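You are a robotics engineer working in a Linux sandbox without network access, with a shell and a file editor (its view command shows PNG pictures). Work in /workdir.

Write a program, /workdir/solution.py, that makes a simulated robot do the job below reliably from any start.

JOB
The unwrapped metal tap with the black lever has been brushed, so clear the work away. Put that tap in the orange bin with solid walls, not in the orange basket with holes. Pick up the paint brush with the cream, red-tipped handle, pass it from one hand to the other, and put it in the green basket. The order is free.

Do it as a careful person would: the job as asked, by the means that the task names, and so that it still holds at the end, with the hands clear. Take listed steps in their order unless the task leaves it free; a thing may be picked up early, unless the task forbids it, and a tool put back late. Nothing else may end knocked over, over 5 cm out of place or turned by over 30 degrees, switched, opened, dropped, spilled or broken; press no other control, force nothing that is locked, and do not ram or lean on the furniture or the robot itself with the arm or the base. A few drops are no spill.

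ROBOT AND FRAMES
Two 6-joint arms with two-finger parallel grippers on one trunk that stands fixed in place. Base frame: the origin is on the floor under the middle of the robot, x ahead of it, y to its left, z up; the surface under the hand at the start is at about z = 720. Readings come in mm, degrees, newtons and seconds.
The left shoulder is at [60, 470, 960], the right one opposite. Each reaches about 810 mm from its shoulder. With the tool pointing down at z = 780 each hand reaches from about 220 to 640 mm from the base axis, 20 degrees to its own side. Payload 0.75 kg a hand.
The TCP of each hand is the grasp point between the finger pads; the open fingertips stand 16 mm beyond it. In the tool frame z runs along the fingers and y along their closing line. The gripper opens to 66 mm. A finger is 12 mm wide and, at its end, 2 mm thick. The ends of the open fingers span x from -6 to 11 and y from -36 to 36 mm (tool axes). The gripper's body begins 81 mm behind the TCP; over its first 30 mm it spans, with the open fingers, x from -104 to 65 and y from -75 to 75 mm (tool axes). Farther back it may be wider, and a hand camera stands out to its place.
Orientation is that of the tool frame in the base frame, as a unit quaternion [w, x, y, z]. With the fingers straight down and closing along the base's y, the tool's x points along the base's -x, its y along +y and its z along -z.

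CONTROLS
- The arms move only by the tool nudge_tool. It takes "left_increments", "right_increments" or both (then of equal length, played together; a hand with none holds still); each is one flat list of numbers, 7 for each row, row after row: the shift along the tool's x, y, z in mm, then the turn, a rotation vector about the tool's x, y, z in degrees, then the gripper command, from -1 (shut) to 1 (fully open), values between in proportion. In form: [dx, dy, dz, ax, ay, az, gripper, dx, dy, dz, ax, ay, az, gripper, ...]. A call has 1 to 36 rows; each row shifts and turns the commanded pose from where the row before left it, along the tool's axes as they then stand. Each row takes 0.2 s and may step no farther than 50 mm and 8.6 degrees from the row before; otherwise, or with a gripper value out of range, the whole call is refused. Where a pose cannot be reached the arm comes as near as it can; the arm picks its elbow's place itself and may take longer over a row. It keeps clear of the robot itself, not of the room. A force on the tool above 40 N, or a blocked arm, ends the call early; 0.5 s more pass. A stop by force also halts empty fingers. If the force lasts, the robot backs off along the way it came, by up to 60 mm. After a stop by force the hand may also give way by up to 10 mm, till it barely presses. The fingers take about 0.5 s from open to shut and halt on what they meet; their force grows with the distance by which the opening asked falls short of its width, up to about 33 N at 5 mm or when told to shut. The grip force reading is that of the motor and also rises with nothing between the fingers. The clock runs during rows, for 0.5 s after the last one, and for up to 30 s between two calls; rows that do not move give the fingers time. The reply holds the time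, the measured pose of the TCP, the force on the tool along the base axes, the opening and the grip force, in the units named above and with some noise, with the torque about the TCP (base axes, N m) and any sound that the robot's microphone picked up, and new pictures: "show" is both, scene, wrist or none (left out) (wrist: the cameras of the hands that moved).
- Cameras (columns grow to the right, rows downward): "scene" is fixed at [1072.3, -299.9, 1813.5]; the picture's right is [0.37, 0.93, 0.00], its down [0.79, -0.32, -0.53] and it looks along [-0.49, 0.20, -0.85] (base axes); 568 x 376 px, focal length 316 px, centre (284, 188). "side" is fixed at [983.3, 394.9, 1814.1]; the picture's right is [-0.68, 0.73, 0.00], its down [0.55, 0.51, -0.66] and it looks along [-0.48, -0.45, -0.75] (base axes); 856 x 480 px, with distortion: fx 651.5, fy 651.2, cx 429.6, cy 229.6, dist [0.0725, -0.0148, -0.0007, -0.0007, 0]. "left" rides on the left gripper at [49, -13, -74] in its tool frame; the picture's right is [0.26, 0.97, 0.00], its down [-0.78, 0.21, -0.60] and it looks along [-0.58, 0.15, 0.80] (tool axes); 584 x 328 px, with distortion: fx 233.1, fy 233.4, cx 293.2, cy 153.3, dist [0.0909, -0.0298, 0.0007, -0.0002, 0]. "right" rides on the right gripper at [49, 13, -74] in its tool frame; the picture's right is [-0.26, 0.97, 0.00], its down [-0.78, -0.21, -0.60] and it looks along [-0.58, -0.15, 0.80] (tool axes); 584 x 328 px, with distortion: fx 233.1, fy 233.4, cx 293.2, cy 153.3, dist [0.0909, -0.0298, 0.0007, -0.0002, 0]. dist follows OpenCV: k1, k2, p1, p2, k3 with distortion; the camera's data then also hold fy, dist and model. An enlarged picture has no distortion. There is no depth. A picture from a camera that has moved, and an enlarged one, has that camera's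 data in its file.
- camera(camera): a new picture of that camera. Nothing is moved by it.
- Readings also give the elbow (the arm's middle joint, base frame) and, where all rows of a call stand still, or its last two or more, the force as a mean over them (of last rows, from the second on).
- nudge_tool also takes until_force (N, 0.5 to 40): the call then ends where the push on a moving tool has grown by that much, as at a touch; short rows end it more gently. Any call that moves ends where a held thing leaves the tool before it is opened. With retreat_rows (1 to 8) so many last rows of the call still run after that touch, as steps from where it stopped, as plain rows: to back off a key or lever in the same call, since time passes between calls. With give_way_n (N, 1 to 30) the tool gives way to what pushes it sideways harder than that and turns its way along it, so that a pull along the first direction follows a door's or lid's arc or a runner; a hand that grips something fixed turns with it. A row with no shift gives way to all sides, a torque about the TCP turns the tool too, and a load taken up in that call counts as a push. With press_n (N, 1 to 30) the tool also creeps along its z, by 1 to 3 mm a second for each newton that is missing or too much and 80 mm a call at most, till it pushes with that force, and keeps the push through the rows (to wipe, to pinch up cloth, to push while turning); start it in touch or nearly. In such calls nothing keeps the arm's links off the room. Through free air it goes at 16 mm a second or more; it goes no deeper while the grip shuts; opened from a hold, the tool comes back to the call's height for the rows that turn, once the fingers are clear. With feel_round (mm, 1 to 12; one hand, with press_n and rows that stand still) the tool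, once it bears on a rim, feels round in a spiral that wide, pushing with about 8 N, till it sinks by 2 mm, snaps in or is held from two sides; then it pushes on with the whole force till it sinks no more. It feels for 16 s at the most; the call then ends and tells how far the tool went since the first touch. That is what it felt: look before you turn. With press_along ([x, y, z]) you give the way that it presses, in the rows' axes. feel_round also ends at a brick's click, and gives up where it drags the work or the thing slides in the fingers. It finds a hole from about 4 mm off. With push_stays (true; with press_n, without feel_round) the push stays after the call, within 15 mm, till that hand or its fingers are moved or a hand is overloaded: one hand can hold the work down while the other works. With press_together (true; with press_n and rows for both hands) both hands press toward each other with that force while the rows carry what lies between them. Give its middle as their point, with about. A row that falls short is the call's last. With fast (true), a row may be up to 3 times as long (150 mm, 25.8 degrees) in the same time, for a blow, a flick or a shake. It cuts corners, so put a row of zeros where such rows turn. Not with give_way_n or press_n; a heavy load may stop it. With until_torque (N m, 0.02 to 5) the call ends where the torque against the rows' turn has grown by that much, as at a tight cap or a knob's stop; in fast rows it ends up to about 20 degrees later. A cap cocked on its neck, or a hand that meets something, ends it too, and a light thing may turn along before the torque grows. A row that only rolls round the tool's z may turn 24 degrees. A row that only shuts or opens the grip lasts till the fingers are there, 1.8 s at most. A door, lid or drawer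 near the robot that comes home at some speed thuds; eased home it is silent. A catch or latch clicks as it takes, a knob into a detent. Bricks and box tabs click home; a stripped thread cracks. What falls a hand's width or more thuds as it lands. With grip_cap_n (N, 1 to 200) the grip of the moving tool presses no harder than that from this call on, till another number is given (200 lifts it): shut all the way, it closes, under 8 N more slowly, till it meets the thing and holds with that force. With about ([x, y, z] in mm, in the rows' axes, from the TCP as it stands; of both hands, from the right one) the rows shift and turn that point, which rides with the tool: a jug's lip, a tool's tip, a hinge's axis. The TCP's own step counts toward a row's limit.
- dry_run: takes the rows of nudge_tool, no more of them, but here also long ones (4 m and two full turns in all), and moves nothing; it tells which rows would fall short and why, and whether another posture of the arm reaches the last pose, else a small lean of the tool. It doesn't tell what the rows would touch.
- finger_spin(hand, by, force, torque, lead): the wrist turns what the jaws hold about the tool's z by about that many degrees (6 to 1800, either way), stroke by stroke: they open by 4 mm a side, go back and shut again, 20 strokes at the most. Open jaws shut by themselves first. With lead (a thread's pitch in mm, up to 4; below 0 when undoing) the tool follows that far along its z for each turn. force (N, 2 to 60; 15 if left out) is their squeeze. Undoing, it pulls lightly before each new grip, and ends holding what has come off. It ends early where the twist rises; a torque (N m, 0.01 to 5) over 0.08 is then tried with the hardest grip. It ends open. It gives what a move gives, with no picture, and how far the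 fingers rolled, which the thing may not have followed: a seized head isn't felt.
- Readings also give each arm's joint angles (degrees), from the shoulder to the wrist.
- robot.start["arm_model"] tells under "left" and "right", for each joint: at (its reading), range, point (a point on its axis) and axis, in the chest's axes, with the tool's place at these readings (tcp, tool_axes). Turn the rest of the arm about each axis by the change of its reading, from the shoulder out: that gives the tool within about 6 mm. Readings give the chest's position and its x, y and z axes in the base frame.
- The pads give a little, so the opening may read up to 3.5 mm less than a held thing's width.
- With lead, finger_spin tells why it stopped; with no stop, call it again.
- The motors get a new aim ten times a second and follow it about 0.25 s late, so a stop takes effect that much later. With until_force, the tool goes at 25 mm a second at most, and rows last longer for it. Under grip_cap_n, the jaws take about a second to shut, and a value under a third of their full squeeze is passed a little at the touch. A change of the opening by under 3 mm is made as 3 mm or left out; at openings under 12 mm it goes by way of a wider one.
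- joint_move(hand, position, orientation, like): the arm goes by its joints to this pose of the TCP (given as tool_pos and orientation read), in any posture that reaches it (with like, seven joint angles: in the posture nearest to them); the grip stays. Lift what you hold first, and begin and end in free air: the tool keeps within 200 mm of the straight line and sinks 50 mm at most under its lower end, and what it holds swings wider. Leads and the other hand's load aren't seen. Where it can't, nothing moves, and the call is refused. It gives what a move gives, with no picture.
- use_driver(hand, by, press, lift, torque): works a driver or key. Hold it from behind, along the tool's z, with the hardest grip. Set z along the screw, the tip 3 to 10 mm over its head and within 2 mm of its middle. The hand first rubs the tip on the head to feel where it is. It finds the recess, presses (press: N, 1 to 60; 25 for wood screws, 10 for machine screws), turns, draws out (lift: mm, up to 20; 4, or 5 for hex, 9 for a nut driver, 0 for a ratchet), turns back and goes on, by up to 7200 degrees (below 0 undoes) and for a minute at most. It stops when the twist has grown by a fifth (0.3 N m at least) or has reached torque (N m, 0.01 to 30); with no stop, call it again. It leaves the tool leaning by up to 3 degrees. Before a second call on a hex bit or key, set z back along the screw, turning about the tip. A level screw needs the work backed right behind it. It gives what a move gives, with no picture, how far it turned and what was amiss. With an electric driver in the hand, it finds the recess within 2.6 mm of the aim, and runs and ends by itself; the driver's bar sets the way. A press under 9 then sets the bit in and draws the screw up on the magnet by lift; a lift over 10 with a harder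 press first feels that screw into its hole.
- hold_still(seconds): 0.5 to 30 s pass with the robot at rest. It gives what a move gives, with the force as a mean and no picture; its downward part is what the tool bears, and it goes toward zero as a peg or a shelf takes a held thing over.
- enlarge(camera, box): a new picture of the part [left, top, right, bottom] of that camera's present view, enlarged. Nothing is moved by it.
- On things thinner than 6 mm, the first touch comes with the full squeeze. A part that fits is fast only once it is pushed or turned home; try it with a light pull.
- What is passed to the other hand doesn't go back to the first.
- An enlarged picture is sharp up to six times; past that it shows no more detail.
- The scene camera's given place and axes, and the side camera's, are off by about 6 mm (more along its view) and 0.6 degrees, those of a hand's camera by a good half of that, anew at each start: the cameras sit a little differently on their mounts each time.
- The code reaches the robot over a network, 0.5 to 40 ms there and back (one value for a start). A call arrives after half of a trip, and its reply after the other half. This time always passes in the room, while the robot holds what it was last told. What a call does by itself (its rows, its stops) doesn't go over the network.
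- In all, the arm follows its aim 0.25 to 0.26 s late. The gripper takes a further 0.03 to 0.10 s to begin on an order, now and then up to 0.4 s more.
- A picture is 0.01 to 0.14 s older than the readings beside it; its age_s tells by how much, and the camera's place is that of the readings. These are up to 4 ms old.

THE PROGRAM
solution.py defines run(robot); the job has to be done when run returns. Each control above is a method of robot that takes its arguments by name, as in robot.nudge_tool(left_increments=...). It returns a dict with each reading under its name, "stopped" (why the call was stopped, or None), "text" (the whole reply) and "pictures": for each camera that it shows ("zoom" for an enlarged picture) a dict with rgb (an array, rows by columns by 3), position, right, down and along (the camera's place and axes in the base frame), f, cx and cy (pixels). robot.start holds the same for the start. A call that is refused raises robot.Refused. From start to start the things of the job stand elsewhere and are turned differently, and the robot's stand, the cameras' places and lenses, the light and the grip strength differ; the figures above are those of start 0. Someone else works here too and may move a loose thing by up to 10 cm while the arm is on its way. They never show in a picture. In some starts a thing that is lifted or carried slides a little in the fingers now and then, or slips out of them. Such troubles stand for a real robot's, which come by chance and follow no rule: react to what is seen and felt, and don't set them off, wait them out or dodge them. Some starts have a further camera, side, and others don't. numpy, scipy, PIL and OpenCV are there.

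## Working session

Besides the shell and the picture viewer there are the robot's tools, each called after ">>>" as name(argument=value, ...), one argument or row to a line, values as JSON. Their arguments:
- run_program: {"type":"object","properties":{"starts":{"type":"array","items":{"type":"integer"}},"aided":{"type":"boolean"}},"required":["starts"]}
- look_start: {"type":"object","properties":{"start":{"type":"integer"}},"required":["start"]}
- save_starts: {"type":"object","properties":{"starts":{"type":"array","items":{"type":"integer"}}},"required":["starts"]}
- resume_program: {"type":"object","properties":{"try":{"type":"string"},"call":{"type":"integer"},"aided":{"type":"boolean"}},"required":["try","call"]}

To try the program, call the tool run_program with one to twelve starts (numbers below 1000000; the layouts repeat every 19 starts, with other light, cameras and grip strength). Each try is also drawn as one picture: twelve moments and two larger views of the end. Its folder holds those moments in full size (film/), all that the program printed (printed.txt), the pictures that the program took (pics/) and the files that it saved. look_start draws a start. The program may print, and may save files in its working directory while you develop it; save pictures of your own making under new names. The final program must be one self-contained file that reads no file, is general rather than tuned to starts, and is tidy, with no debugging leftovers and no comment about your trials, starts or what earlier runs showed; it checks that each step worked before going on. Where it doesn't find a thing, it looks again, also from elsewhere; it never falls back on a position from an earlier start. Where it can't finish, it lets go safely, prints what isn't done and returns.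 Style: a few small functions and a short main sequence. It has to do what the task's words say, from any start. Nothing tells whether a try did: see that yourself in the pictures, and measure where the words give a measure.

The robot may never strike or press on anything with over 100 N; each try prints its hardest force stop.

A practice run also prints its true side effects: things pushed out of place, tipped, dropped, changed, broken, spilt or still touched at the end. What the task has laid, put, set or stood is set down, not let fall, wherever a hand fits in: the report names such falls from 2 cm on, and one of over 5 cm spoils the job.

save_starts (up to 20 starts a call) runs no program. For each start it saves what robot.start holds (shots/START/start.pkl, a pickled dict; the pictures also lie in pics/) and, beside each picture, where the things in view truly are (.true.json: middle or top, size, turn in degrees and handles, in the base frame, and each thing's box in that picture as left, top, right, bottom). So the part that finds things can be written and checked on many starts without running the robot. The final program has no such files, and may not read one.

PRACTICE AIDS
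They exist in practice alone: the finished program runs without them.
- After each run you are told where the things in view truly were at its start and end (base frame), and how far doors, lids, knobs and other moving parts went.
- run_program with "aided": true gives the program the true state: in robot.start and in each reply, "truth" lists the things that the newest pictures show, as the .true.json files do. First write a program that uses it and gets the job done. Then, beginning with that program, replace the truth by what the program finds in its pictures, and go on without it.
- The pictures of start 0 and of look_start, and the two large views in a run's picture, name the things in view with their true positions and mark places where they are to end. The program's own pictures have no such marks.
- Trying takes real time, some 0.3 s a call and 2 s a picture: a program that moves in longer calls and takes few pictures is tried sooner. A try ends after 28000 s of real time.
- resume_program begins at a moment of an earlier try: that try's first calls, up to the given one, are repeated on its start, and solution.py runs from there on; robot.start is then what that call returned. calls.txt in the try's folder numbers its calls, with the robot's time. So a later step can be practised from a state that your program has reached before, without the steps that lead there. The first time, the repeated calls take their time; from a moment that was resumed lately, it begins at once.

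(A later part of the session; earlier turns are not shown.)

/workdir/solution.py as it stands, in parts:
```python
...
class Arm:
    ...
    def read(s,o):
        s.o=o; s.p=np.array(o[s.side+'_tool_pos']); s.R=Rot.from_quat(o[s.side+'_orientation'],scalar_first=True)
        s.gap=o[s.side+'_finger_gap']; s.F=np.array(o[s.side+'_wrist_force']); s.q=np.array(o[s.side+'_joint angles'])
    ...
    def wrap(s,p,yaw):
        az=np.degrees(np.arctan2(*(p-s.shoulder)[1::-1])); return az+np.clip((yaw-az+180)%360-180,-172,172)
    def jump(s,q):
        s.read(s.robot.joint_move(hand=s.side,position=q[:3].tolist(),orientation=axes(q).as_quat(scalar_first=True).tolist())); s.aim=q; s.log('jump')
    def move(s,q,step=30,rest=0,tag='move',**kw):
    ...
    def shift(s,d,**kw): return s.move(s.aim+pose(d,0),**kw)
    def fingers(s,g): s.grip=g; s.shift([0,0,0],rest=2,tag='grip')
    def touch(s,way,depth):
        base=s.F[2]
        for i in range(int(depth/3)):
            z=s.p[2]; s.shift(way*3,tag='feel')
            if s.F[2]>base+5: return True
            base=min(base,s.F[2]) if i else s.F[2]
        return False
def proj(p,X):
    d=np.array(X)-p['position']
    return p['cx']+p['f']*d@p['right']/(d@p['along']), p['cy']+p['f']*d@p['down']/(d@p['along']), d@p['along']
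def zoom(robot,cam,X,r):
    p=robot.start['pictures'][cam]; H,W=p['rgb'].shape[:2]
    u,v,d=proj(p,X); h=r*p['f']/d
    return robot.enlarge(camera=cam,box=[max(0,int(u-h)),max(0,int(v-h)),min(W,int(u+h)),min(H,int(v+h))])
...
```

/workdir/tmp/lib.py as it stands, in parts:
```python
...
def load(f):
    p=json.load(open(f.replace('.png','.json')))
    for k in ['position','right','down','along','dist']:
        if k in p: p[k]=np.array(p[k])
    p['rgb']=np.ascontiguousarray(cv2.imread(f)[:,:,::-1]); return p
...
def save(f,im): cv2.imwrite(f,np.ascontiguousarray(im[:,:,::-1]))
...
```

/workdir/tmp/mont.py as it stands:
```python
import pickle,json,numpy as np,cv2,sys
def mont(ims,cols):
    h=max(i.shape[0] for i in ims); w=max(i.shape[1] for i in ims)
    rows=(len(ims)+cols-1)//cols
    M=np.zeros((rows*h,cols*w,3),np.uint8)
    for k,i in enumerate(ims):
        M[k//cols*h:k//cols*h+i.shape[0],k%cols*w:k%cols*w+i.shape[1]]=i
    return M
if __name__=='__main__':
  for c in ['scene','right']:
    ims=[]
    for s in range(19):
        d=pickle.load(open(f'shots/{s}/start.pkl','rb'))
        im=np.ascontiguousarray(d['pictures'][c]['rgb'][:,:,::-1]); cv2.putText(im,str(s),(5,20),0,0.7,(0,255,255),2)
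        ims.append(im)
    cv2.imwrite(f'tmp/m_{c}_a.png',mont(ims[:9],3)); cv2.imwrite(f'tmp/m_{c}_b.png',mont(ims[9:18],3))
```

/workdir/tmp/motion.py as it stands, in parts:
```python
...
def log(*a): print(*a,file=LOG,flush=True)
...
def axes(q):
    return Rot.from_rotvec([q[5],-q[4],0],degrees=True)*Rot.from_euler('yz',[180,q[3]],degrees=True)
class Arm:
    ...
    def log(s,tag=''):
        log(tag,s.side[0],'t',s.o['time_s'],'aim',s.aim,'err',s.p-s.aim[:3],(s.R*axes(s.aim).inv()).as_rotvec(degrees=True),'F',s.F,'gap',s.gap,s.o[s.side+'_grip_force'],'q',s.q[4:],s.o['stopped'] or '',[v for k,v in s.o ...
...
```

View /workdir/tmp/a.png

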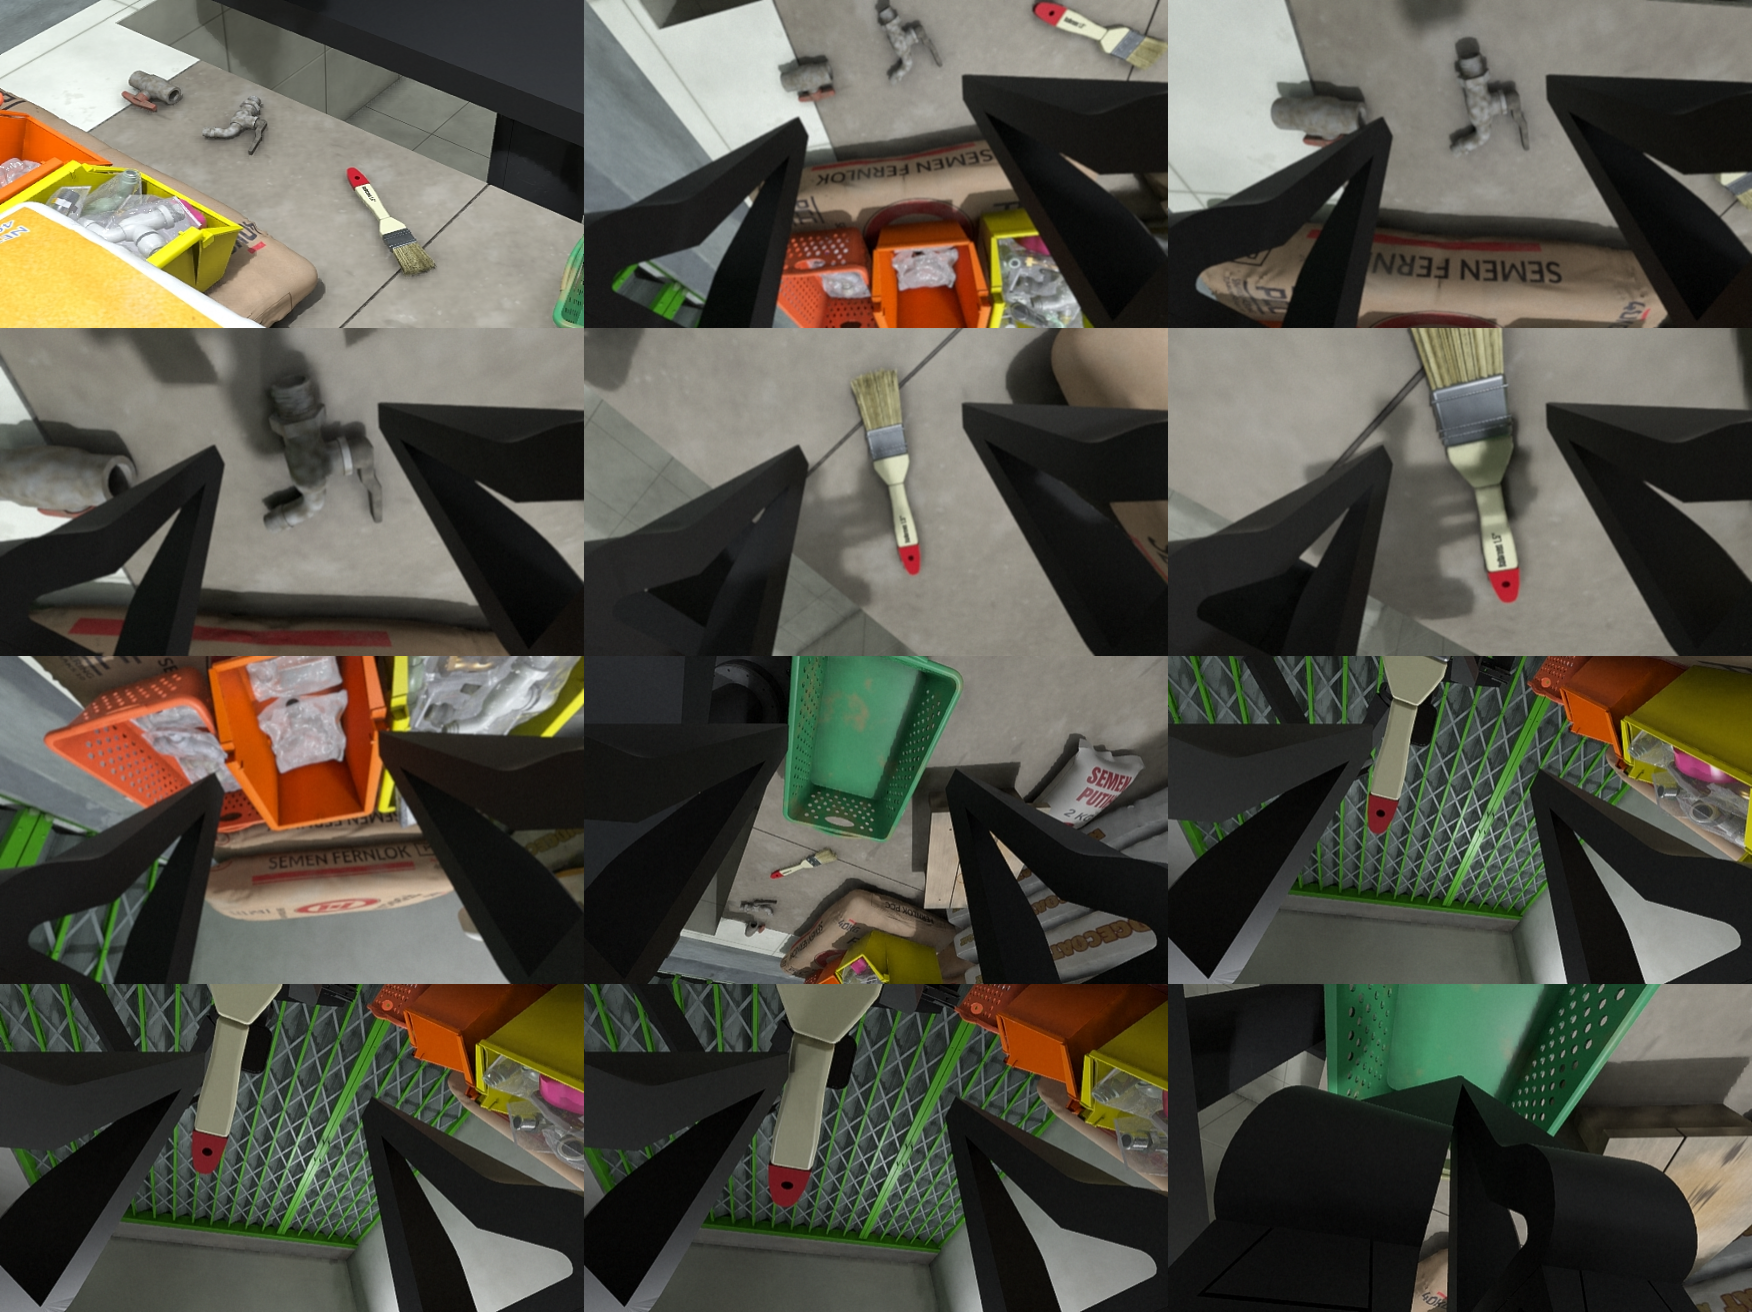

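```bash
cd /workdir/tmp && cat > vision.py <<'EOF'
import numpy as np, cv2
from scipy.spatial.transform import Rotation as Rot
UP=np.array([0,0,1.])
def heading(yaw): return np.array([np.cos(np.radians(yaw)),np.sin(np.radians(yaw)),0])
def pose(p,yaw=0,lean=(0,0)): return np.array([*p,yaw,*lean[:2]],float)
def turn(q):
    q=np.asarray(q); zero=0*q[...,3]
    return Rot.from_rotvec(np.stack([q[...,5],-q[...,4],zero],-1),degrees=True)*Rot.from_rotvec(np.stack([zero,zero,q[...,3]],-1),degrees=True)
def strokes(step,*lines):
    """rows: point, tangent, signed radius"""
    rows=[]
    for line in lines:
        line=np.array([[*p,0,0][:4] for p in line],float)
        for a,b in zip(line,line[1:]):
            length=np.linalg.norm((b-a)[:3]); n=max(1,round(length/step))
            for k in range(n):
                *p,r=a+(b-a)*(k+.5)/n
                rows+=[[*p,*(b-a)[:3]/length,s] for s in sorted({r,-r})]
    return np.array(rows,np.float32)
def mirrored(shape): return shape*np.float32([1,-1,1,1,-1,1,1])
def both(shape): return np.vstack([shape,mirrored(shape)])
TAP=strokes(4,[(-48,0,0,10.5),(-34,0,0,10.5)],[(-33,0,0,13.5),(-26,0,0,13.5)],[(-25,0,0,10.5),(-12,0,0,11)],
   [(12,0,0,11),(20,0,0,8.6),(30,-1,0,8.3),(38,-7,0,8.3),(43,-22,0,9),(47,-35,0,8)],
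   [(0,13,0,10.5),(0,24,0,10.5)],[(0,25,0,8),(0,36,0,8)],[(-8,37),(18,37.5),(29,42.5),(61,42.5)],[(10,32.5),(18,32.5),(29,37.5),(61,37.5)],
   [(-48,-9),(-48,9)],[(-12,-11),(0,-13),(12,-11)],[(40,-37),(54,-33)])
BRUSH=both(strokes(5,[(-108,0),(-106,4),(-96,8),(-82,10.3),(-66,11),(-45,10),(-15,7.5),(7,7.5),(27,17.5),(65,17.5),(106,20)],[(-66,0,5),(-66,9,5)],[(35,0,5),(35,16,5)],[(65,0,5),(65,16,5)]))
class View:
    def __init__(s,pic):
        s.rgb=pic['rgb']; s.f=pic['f']; s.c=np.array([pic['cx'],pic['cy']])-.5
        s.eye=np.array(pic['position'],float); s.axes=np.array([pic['right'],pic['down'],pic['along']],float)
    def edges(s,fine,spread,eps=0.02):
        im=cv2.GaussianBlur(np.log(s.rgb.astype(np.float32)+20),(0,0),fine)
        gy,gx=np.gradient(im*fine,axis=(0,1))
        J=((gx+1j*gy)**2).mean(2); mag=np.sqrt(abs(J))+1e-9
        F=J/mag/(cv2.GaussianBlur(mag,(0,0),2*fine)+eps)
        F=np.dstack([F.real,F.imag]).astype(np.float32)
        return cv2.GaussianBlur(F,(0,0),spread) if spread else F
    def outline(s,shape,poses):
        R=(s.axes@turn(poses).as_matrix()).astype(np.float32)
        t=((poses[:,:3]-s.eye)@s.axes.T).astype(np.float32)
        P=[R[:,i]@shape[:,:3].T+t[:,i,None] for i in range(3)]
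        T=[R[:,i]@shape[:,3:6].T for i in range(3)]
        n=[T[i-2]*P[i-1]-T[i-1]*P[i-2] for i in range(3)]
        k=shape[:,6]/np.sqrt(n[0]**2+n[1]**2+n[2]**2+1e-6)
        z=np.maximum(P[2]+k*n[2],1)/np.float32(s.f)
        return (P[0]+k*n[0])/z+np.float32(s.c[0]),(P[1]+k*n[1])/z+np.float32(s.c[1]),n[0],n[1]
    def each(s,F,shape,poses):
        u,v,nx,ny=s.outline(shape,poses)
        g=cv2.remap(F,u,v,cv2.INTER_LINEAR)
        return (g[...,0]*(nx*nx-ny*ny)+g[...,1]*2*nx*ny)/(nx*nx+ny*ny+1e-6)
    def score(s,F,shape,poses):
        return np.concatenate([s.each(F,shape,poses[i:i+1000]).mean(1) for i in range(0,len(poses),1000)])
    def px(s,p): return s.f/np.linalg.norm(p[:3]-s.eye)
    def draw(s,shape,q,im=None,col=(0,255,255),k=1):
        im=cv2.resize(s.rgb,None,fx=k,fy=k,interpolation=cv2.INTER_CUBIC) if im is None else im
        u,v,_,_=s.outline(shape,q[None])
        for a,b in zip(u[0],v[0]):
            if abs(a)+abs(b)<1e4: cv2.circle(im,(int(round((a+.5)*k-.5)),int(round((b+.5)*k-.5))),1,col,-1)
        return im
    def crop(s,shape,q,size=290,margin=1.25):
        u,v,_,_=s.outline(shape,q[None]); u,v=u[0],v[0]
        c=np.array([u.max()+u.min(),v.max()+v.min()])/2; h=max(np.ptp(u),np.ptp(v))*margin; k=size/h
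        M=np.array([[k,0,size/2-k*c[0]],[0,k,size/2-k*c[1]]]); im=cv2.warpAffine(s.rgb,M,(size,size),flags=cv2.INTER_CUBIC)
        for a,b in zip(u,v): cv2.circle(im,(int(round(k*(a-c[0])+size/2)),int(round(k*(b-c[1])+size/2))),1,(0,255,255),-1)
        return im
rng=np.random.default_rng(0)
def climb(rate,q,spread,rounds=14,n=240):
    cloud=q+rng.standard_normal((n,6))*spread
    for i in range(rounds):
        best=cloud[np.argsort(-rate(cloud))[:n//6]]
        steps=best-q; q=best.mean(0)
        cloud=q+rng.standard_normal((n,len(best)))@steps/len(best)**.5
    return q
def search(view,shape,lo,hi,z,yaws,step=5,keep=6,slack=(10,4),fine=1.0,eps=0.02):
    mid=np.array([*(np.add(lo,hi)/2),z]); px=view.px(mid)
    f=max(fine*px,0.7)
    Fc=view.edges(f,step*px*.45,eps); Ff=view.edges(f,0,eps)
    G=np.stack(np.meshgrid(np.arange(lo[0],hi[0],step),np.arange(lo[1],hi[1],step),z,yaws,0,0),-1).reshape(-1,6).astype(float)
    sc=view.score(Fc,shape[::3],G); out=[]
    for k in range(keep):
        q=G[sc.argmax()]
        sc[(np.linalg.norm(G[:,:2]-q[:2],axis=1)<4*step)&(abs((G[:,3]-q[3]+180)%360-180)<25)]=-9
        prior=lambda c:0.01*(((c[:,2]-z)/slack[0])**2+(c[:,4]**2+c[:,5]**2)/slack[1]**2)
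        q=climb(lambda c:view.score(Fc,shape,c)-prior(c)*.5,q,[step*.7,step*.7,slack[0],4,slack[1],slack[1]],8)
        q=climb(lambda c:view.score(Ff,shape,c)-prior(c),q,[2,2,slack[0]/2,2,slack[1]/2,slack[1]/2],12)
        out.append((float(view.score(Ff,shape,q[None])[0]-prior(q[None])[0]),q))
    return sorted(out,key=lambda t:-t[0])
EOF
cat > t_tap.py <<'EOF'
from lib import *
from vision import *
import time,sys
keys=sys.argv[1].split(',')
ims=[]
for f in sorted(glob.glob('../runs/006_*/data.pkl')):
    D=pickle.load(open(f,'rb'))
    for k in keys:
        v=View(D[k]); t=D[k]['truth']['black-lever tap']; c=t['centre']-1.6*heading(t['yaw'])+6.5*heading(t['yaw']+90)
        t0=time.time()
        lo,hi=((260,-480),(540,-100)) if k in('scene_all','survey') else (c[:2]-60,c[:2]+60)
        r=search(v,TAP,lo,hi,733,np.arange(0,360,10))
        good=lambda q:np.linalg.norm((q[:3]-c)[:2])<45 and abs((q[3]-t['yaw']+180)%360-180)<15
        s,q=r[0]; e=q-pose(c,t['yaw']); e[3]=(e[3]+180)%360-180
        print(f[12:19],k,'%.2f'%s,good(q),e,'wrong %.2f'%max([s for s,q in r if not good(q)]+[0]),'%.1fs'%(time.time()-t0))
        ims.append(v.crop(TAP,q))
save('a.png',mont(ims,6))
EOF
python t_tap.py scene_all,survey,tap880
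```

```text
start24 scene_all 0.53 True [ 0.2 -5.8  4.2  4.5  4.5  1. ] wrong 0.45 0.8s
start24 survey 0.47 False [ 153.6 -125.1   -0.3 -110.4   -1.9    1.8] wrong 0.47 0.6s
start24 tap880 0.53 True [-5.8  0.4  2.1  0.6 -4.1 -3.1] wrong 0.31 0.3s
start26 scene_all 0.61 True [ 4.2  6.8 -6.4  3.2  2.4 -3.8] wrong 0.42 0.6s
start26 survey 0.45 False [154.6 114.   -9.3 -20.3  -0.5   0.8] wrong 0.45 0.7s
start26 tap880 0.50 True [ 0.1  1.1  5.2 -0.   0.5 -1.1] wrong 0.37 0.3s
start27 scene_all 0.56 True [ -8.1 -36.6   1.3   2.9   6.9   0.5] wrong 0.43 0.5s
start27 survey 0.48 False [164.  -71.7  -2.1  46.9  -1.7  -1.4] wrong 0.48 0.5s
start27 tap880 0.41 True [-15.4   3.1 -20.7  -6.7  -2.6   3.3] wrong 0.38 0.2s
start28 scene_all 0.40 False [168.2  33.6  -4.8  42.5   6.    1.8] wrong 0.40 0.6s
start28 survey 0.51 False [ 195.7 -100.4    0.8   46.1    0.9    0.6] wrong 0.51 0.5s
start28 tap880 0.37 True [ -4.6 -12.1  -7.    0.2   2.    2.3] wrong 0.31 0.2s
start29 scene_all 0.49 True [-35.6 -18.4  -1.4  -2.   -1.5   2.6] wrong 0.41 0.5s
start29 survey 0.49 False [ 191.2 -130.4    0.4 -165.1    1.7   -3.1] wrong 0.49 0.5s
start29 tap880 0.50 True [-8.3  2.6 10.5 -4.3 -1.8  1.2] wrong 0.36 0.2s
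start30 scene_all 0.58 True [-9.9 -6.3 -2.6  0.8 -5.8 -3.5] wrong 0.43 0.5s
start30 survey 0.49 False [ 147.9 -204.9   -0.5 -171.7   -0.2    0.9] wrong 0.49 0.6s
start30 tap880 0.47 True [-9.6 -8.9 17.1 -1.8  4.4 -0.5] wrong 0.32 0.3s
start31 scene_all 0.56 True [ -8.5 -11.8  -8.5   4.1   6.    0.4] wrong 0.44 0.7s
start31 survey 0.53 False [ 199.7  -93.8   -4.2 -105.1   -3.9   -1. ] wrong 0.53 0.7s
start31 tap880 0.42 True [-5.8 -9.8 -0.9  1.   2.3 -1.2] wrong 0.37 0.3s
start32 scene_all 0.53 True [-11.4  -6.9   0.2  -3.6  -4.9   0.6] wrong 0.43 0.5s
start32 survey 0.47 True [  3.7 -41.9  -8.2  -2.4   0.5  -2.7] wrong 0.39 0.5s
start32 tap880 0.46 True [  0.7 -16.6  -8.8   3.3   1.1  -5.5] wrong 0.36 0.2s
start33 scene_all 0.56 True [  6.7 -26.7   4.4   0.4  -0.2   0.5] wrong 0.38 0.5s
start33 survey 0.52 True [ -3.9 -17.9  -6.9  -2.7   0.4  -0.4] wrong 0.47 0.5s
start33 tap880 0.39 True [ 2.3 -6.2 -0.6  5.1  3.5  1. ] wrong 0.34 0.2s
start34 scene_all 0.40 False [ 197.5 -179.3   -0.1   -3.5   -3.4   -0.9] wrong 0.40 0.7s
start34 survey 0.46 False [ 189.6 -231.3   -9.    92.3    0.7   -0.8] wrong 0.46 0.6s
start34 tap880 0.49 True [-22.5  -8.5  -2.9  -7.6  -2.2   2.3] wrong 0.33 0.2s
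start35 scene_all 0.55 True [-9.4 12.1  3.2 -2.8 -4.4  3.5] wrong 0.44 0.7s
start35 survey 0.46 False [  91.6  -94.3   -0.3 -156.3    1.3   -1.2] wrong 0.46 0.6s
start35 tap880 0.45 True [ 0.5  8.1 -1.1  1.   0.2  0.7] wrong 0.37 0.2s
start36 scene_all 0.44 True [  3.  -15.6  -7.4  -0.1   1.1  -3.8] wrong 0.41 0.6s
start36 survey 0.49 False [205.2 -82.6  -1.3 126.8   0.1  -2.5] wrong 0.49 0.7s
start36 tap880 0.47 True [-6.3  6.5  1.4 -2.7  0.3 -2.9] wrong 0.32 0.3s
```

View /workdir/tmp/a.png

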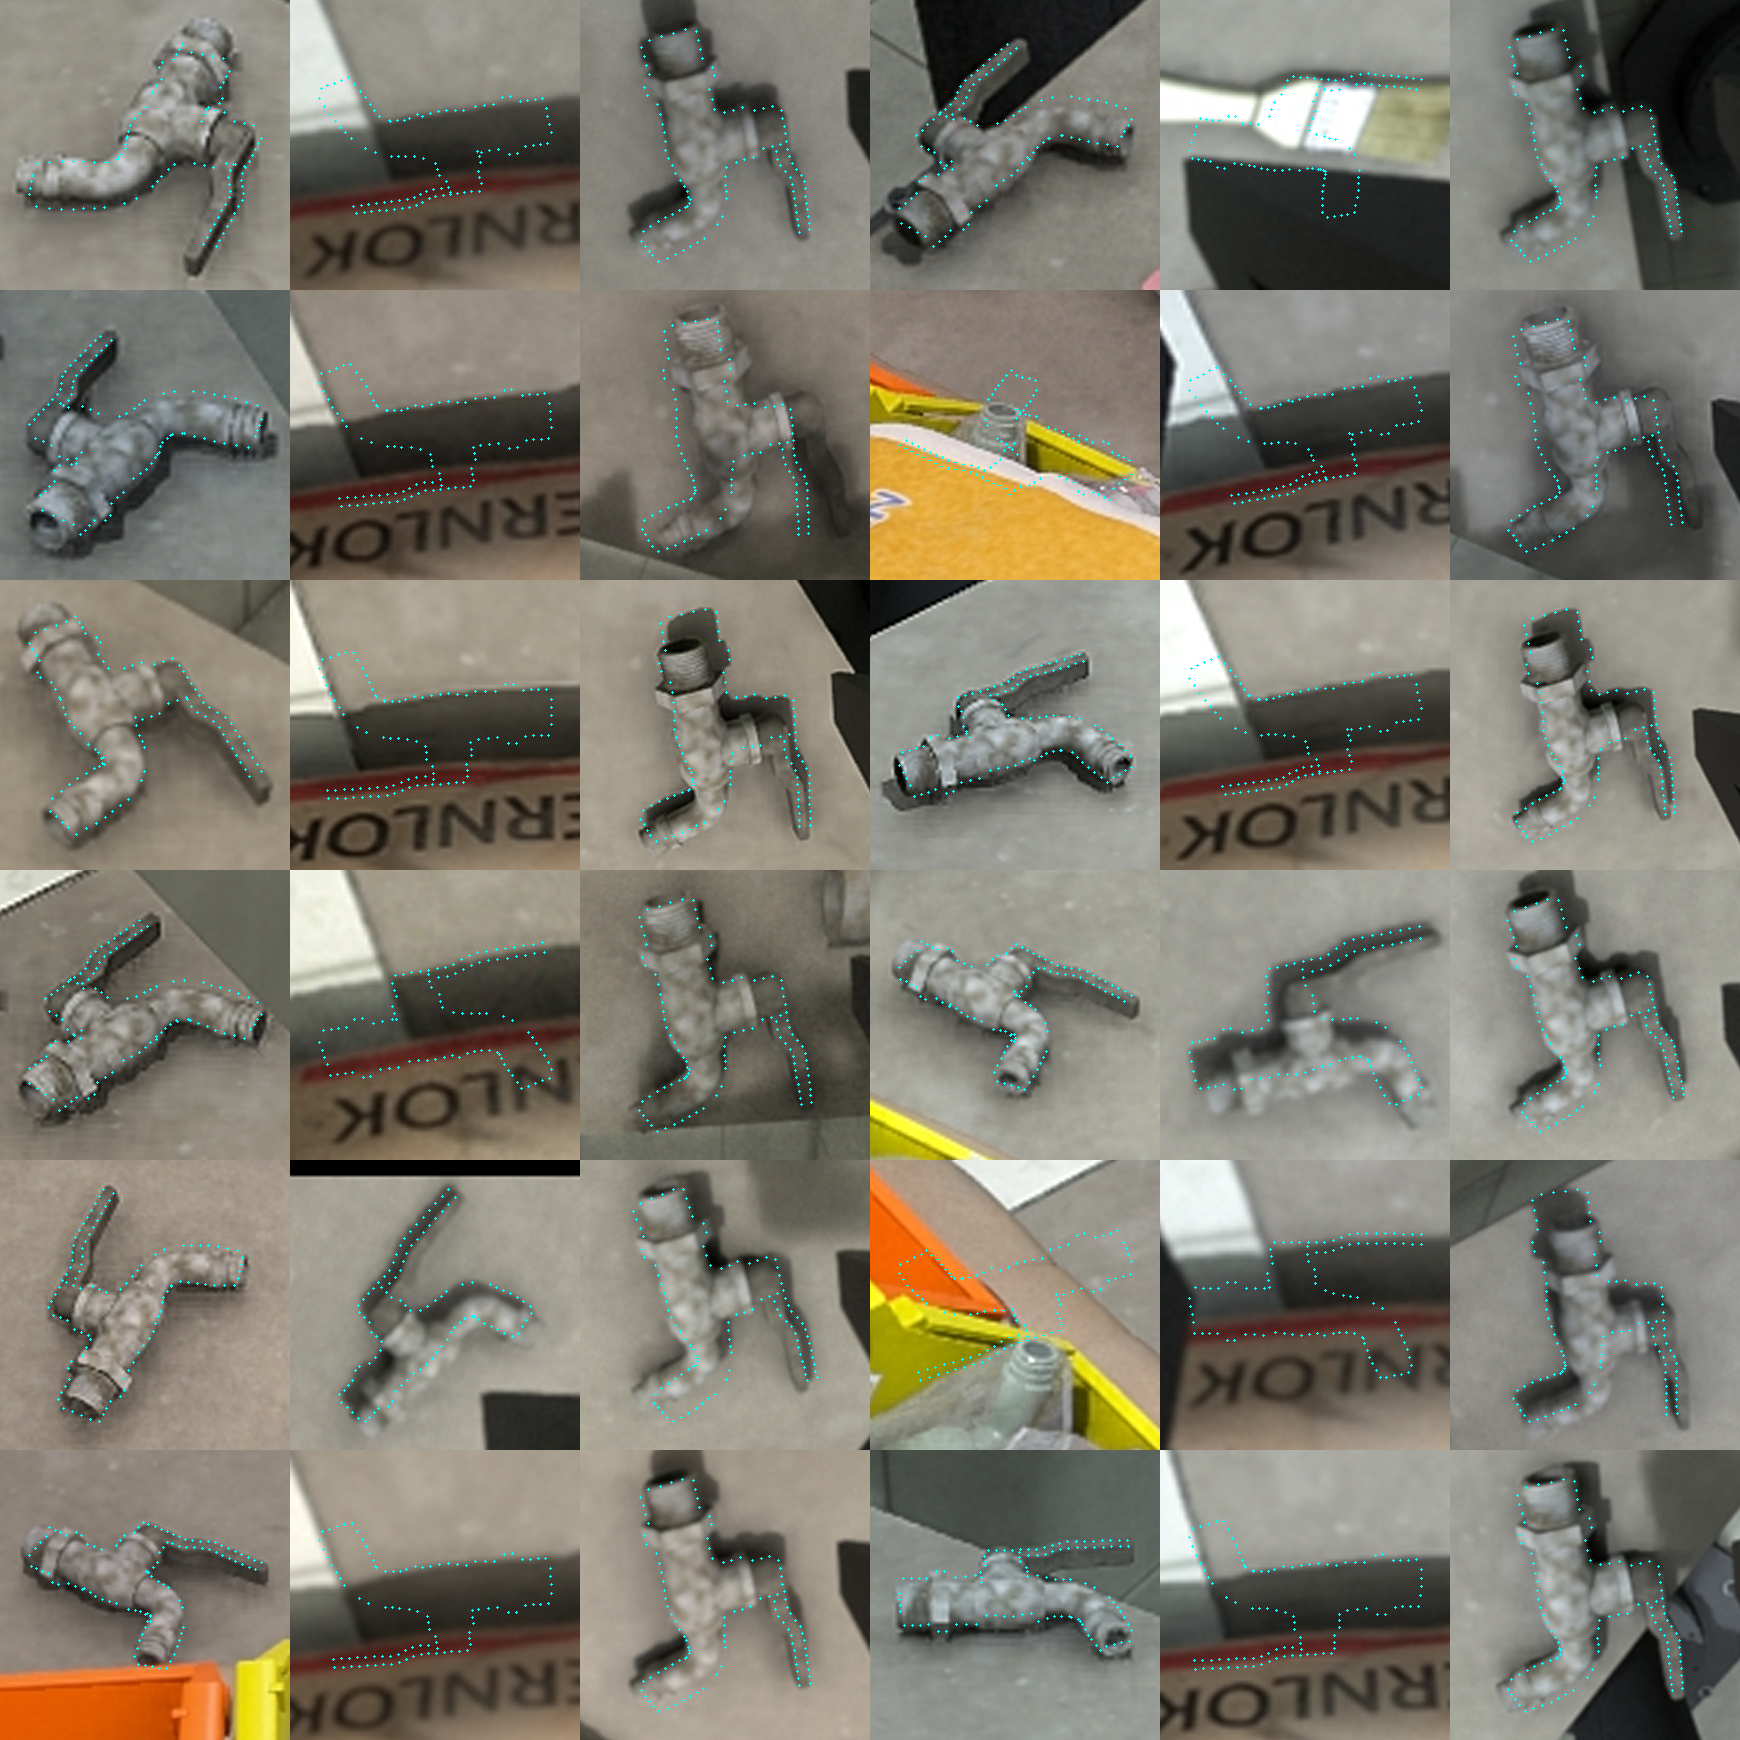

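```bash
cd /workdir && cp solution.py tmp/aided_full.py && python - <<'EOF'
s=open('solution.py').read()
head=s[:s.index('def zoom')]
body='''
CAM={}
def zoom(robot,cam,X,r,A=None):
    p=dict(robot.start['pictures'][cam]); H,W=p['rgb'].shape[:2]
    X=np.array(X,float)
    if A is not None:
        R0=Rot.from_quat(robot.start[cam+'_orientation'],scalar_first=True)
        X=R0.apply(A.R.inv().apply(X-A.p))+robot.start[cam+'_tool_pos']
    u,v,d=proj(p,X); h=r*p['f']/d
    return robot.enlarge(camera=cam,box=[max(0,int(u-h)),max(0,int(v-h)),min(W,int(u+h)),min(H,int(v+h))])
def run(robot):
    T={t['name']:t for t in robot.start['truth']}; D={}
    R=Arm(robot,'right');L=Arm(robot,'left'); rng=np.random.default_rng()
    def keep(n,o,A=R):
        D[n]=o['pictures']['zoom']; T.update({t['name']:t for t in o['truth']}); D[n]['truth']=dict(T); D[n]['tool']=(A.p,A.R.as_matrix());D[n]['gap']=A.gap
        D[n]['other']=(R.p,R.R.as_matrix())
    hand=lambda n,A:keep(n,robot.enlarge(camera=A.side,box=[0,0,584,328]),A)
    hz=lambda n,A,X,r:keep(n,zoom(robot,A.side,X,r,A),A)
    for A in (L,R): hz('fingers_'+A.side,A,A.p+A.R.apply([0,0,5]),42)
    L.jump(pose([330,330,1080],0)); R.jump(pose([330,-400,1080],0))
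    for c in ('scene','side'):
        if c in robot.start['pictures']:
            keep(c+'_a',zoom(robot,c,[400,-300,730],170)); keep(c+'_b',zoom(robot,c,[400,-80,730],190))
    def pick(name,nm,a,b,dyaw,r):
        t=T[name]; p=t['centre']+a*heading(t['yaw'])+b*heading(t['yaw']+90)
        c=np.array(t['centre']); y=R.wrap(p,t['yaw']+dyaw)
        e=rng.normal(0,12,3)*[1,1,0]
        R.move(pose(c+e-55*heading(y)+160*UP,y),rest=2); hz(nm+'_wide',R,c+e,r+70); hz(nm+'_zoom',R,c,r+12)
        p[2]=790
        R.move(pose(p,y),rest=2); hz(nm+'_near',R,c,r+5)
    R.move(pose([330,-300,1000],0),rest=2); hand('survey',R)
    pick('black-lever tap','tap',-29.5,6.5,0,62)
    c=np.array(T['ball valve']['centre']); y=rng.uniform(-90,90)
    R.shift(100*UP); R.move(pose(c-55*heading(y)+160*UP,y),rest=2); hz('valve_zoom',R,c,74)
    R.move(pose([490,-335,1050],0,(12,0)),rest=2); hand('bin_a',R)
    b=T['parts bin']; u=heading(b['yaw']+90)
    R.move(pose(b['centre']-255*u+140*UP,b['yaw']+90,12*u),rest=2); hand('bin_b',R)
    b=T['plastic basket']; yaw=(b['yaw']+90)%180-180; p=np.array(b['centre'])
    L.move(pose([380,430,1100],-90),rest=2); hand('basket_a',L)
    L.move(pose(p-160*heading(yaw)+280*UP,yaw),rest=2); hand('basket_b',L)
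    L.move(pose([330,400,1080],-90))
    R.move(pose([400,-200,1000],0))
    pick('paint brush','brush',46,0,180,112)
    R.shift([0,0,-42],step=12,rest=1); R.touch(-UP,27); R.shift(3*UP); hand('brushdown',R)
    R.fingers(-1); R.shift(80*UP,step=15); hand('brushheld',R)
    R.move(pose([400,-120,860],90))
    H=np.array([400,-90,880.])
    R.move(pose(H,90,(0,90)),rest=1); hand('offer',R)
    L.move(pose([400,120,1000],-90))
    for k,d in enumerate(([0,110,10],[0,75,30],[0,50,50])):
        L.move(pose(H+d,-90,(0,-90)),rest=2); hand(f'pass{k}',L); hz(f'passz{k}',L,R.p+[0,0,85],85)
    hand('offer2',R)
    pickle.dump(D,open('data.pkl','wb'))
'''
open('solution.py','w').write(head+body)
EOF
```

```text
(no output)
```

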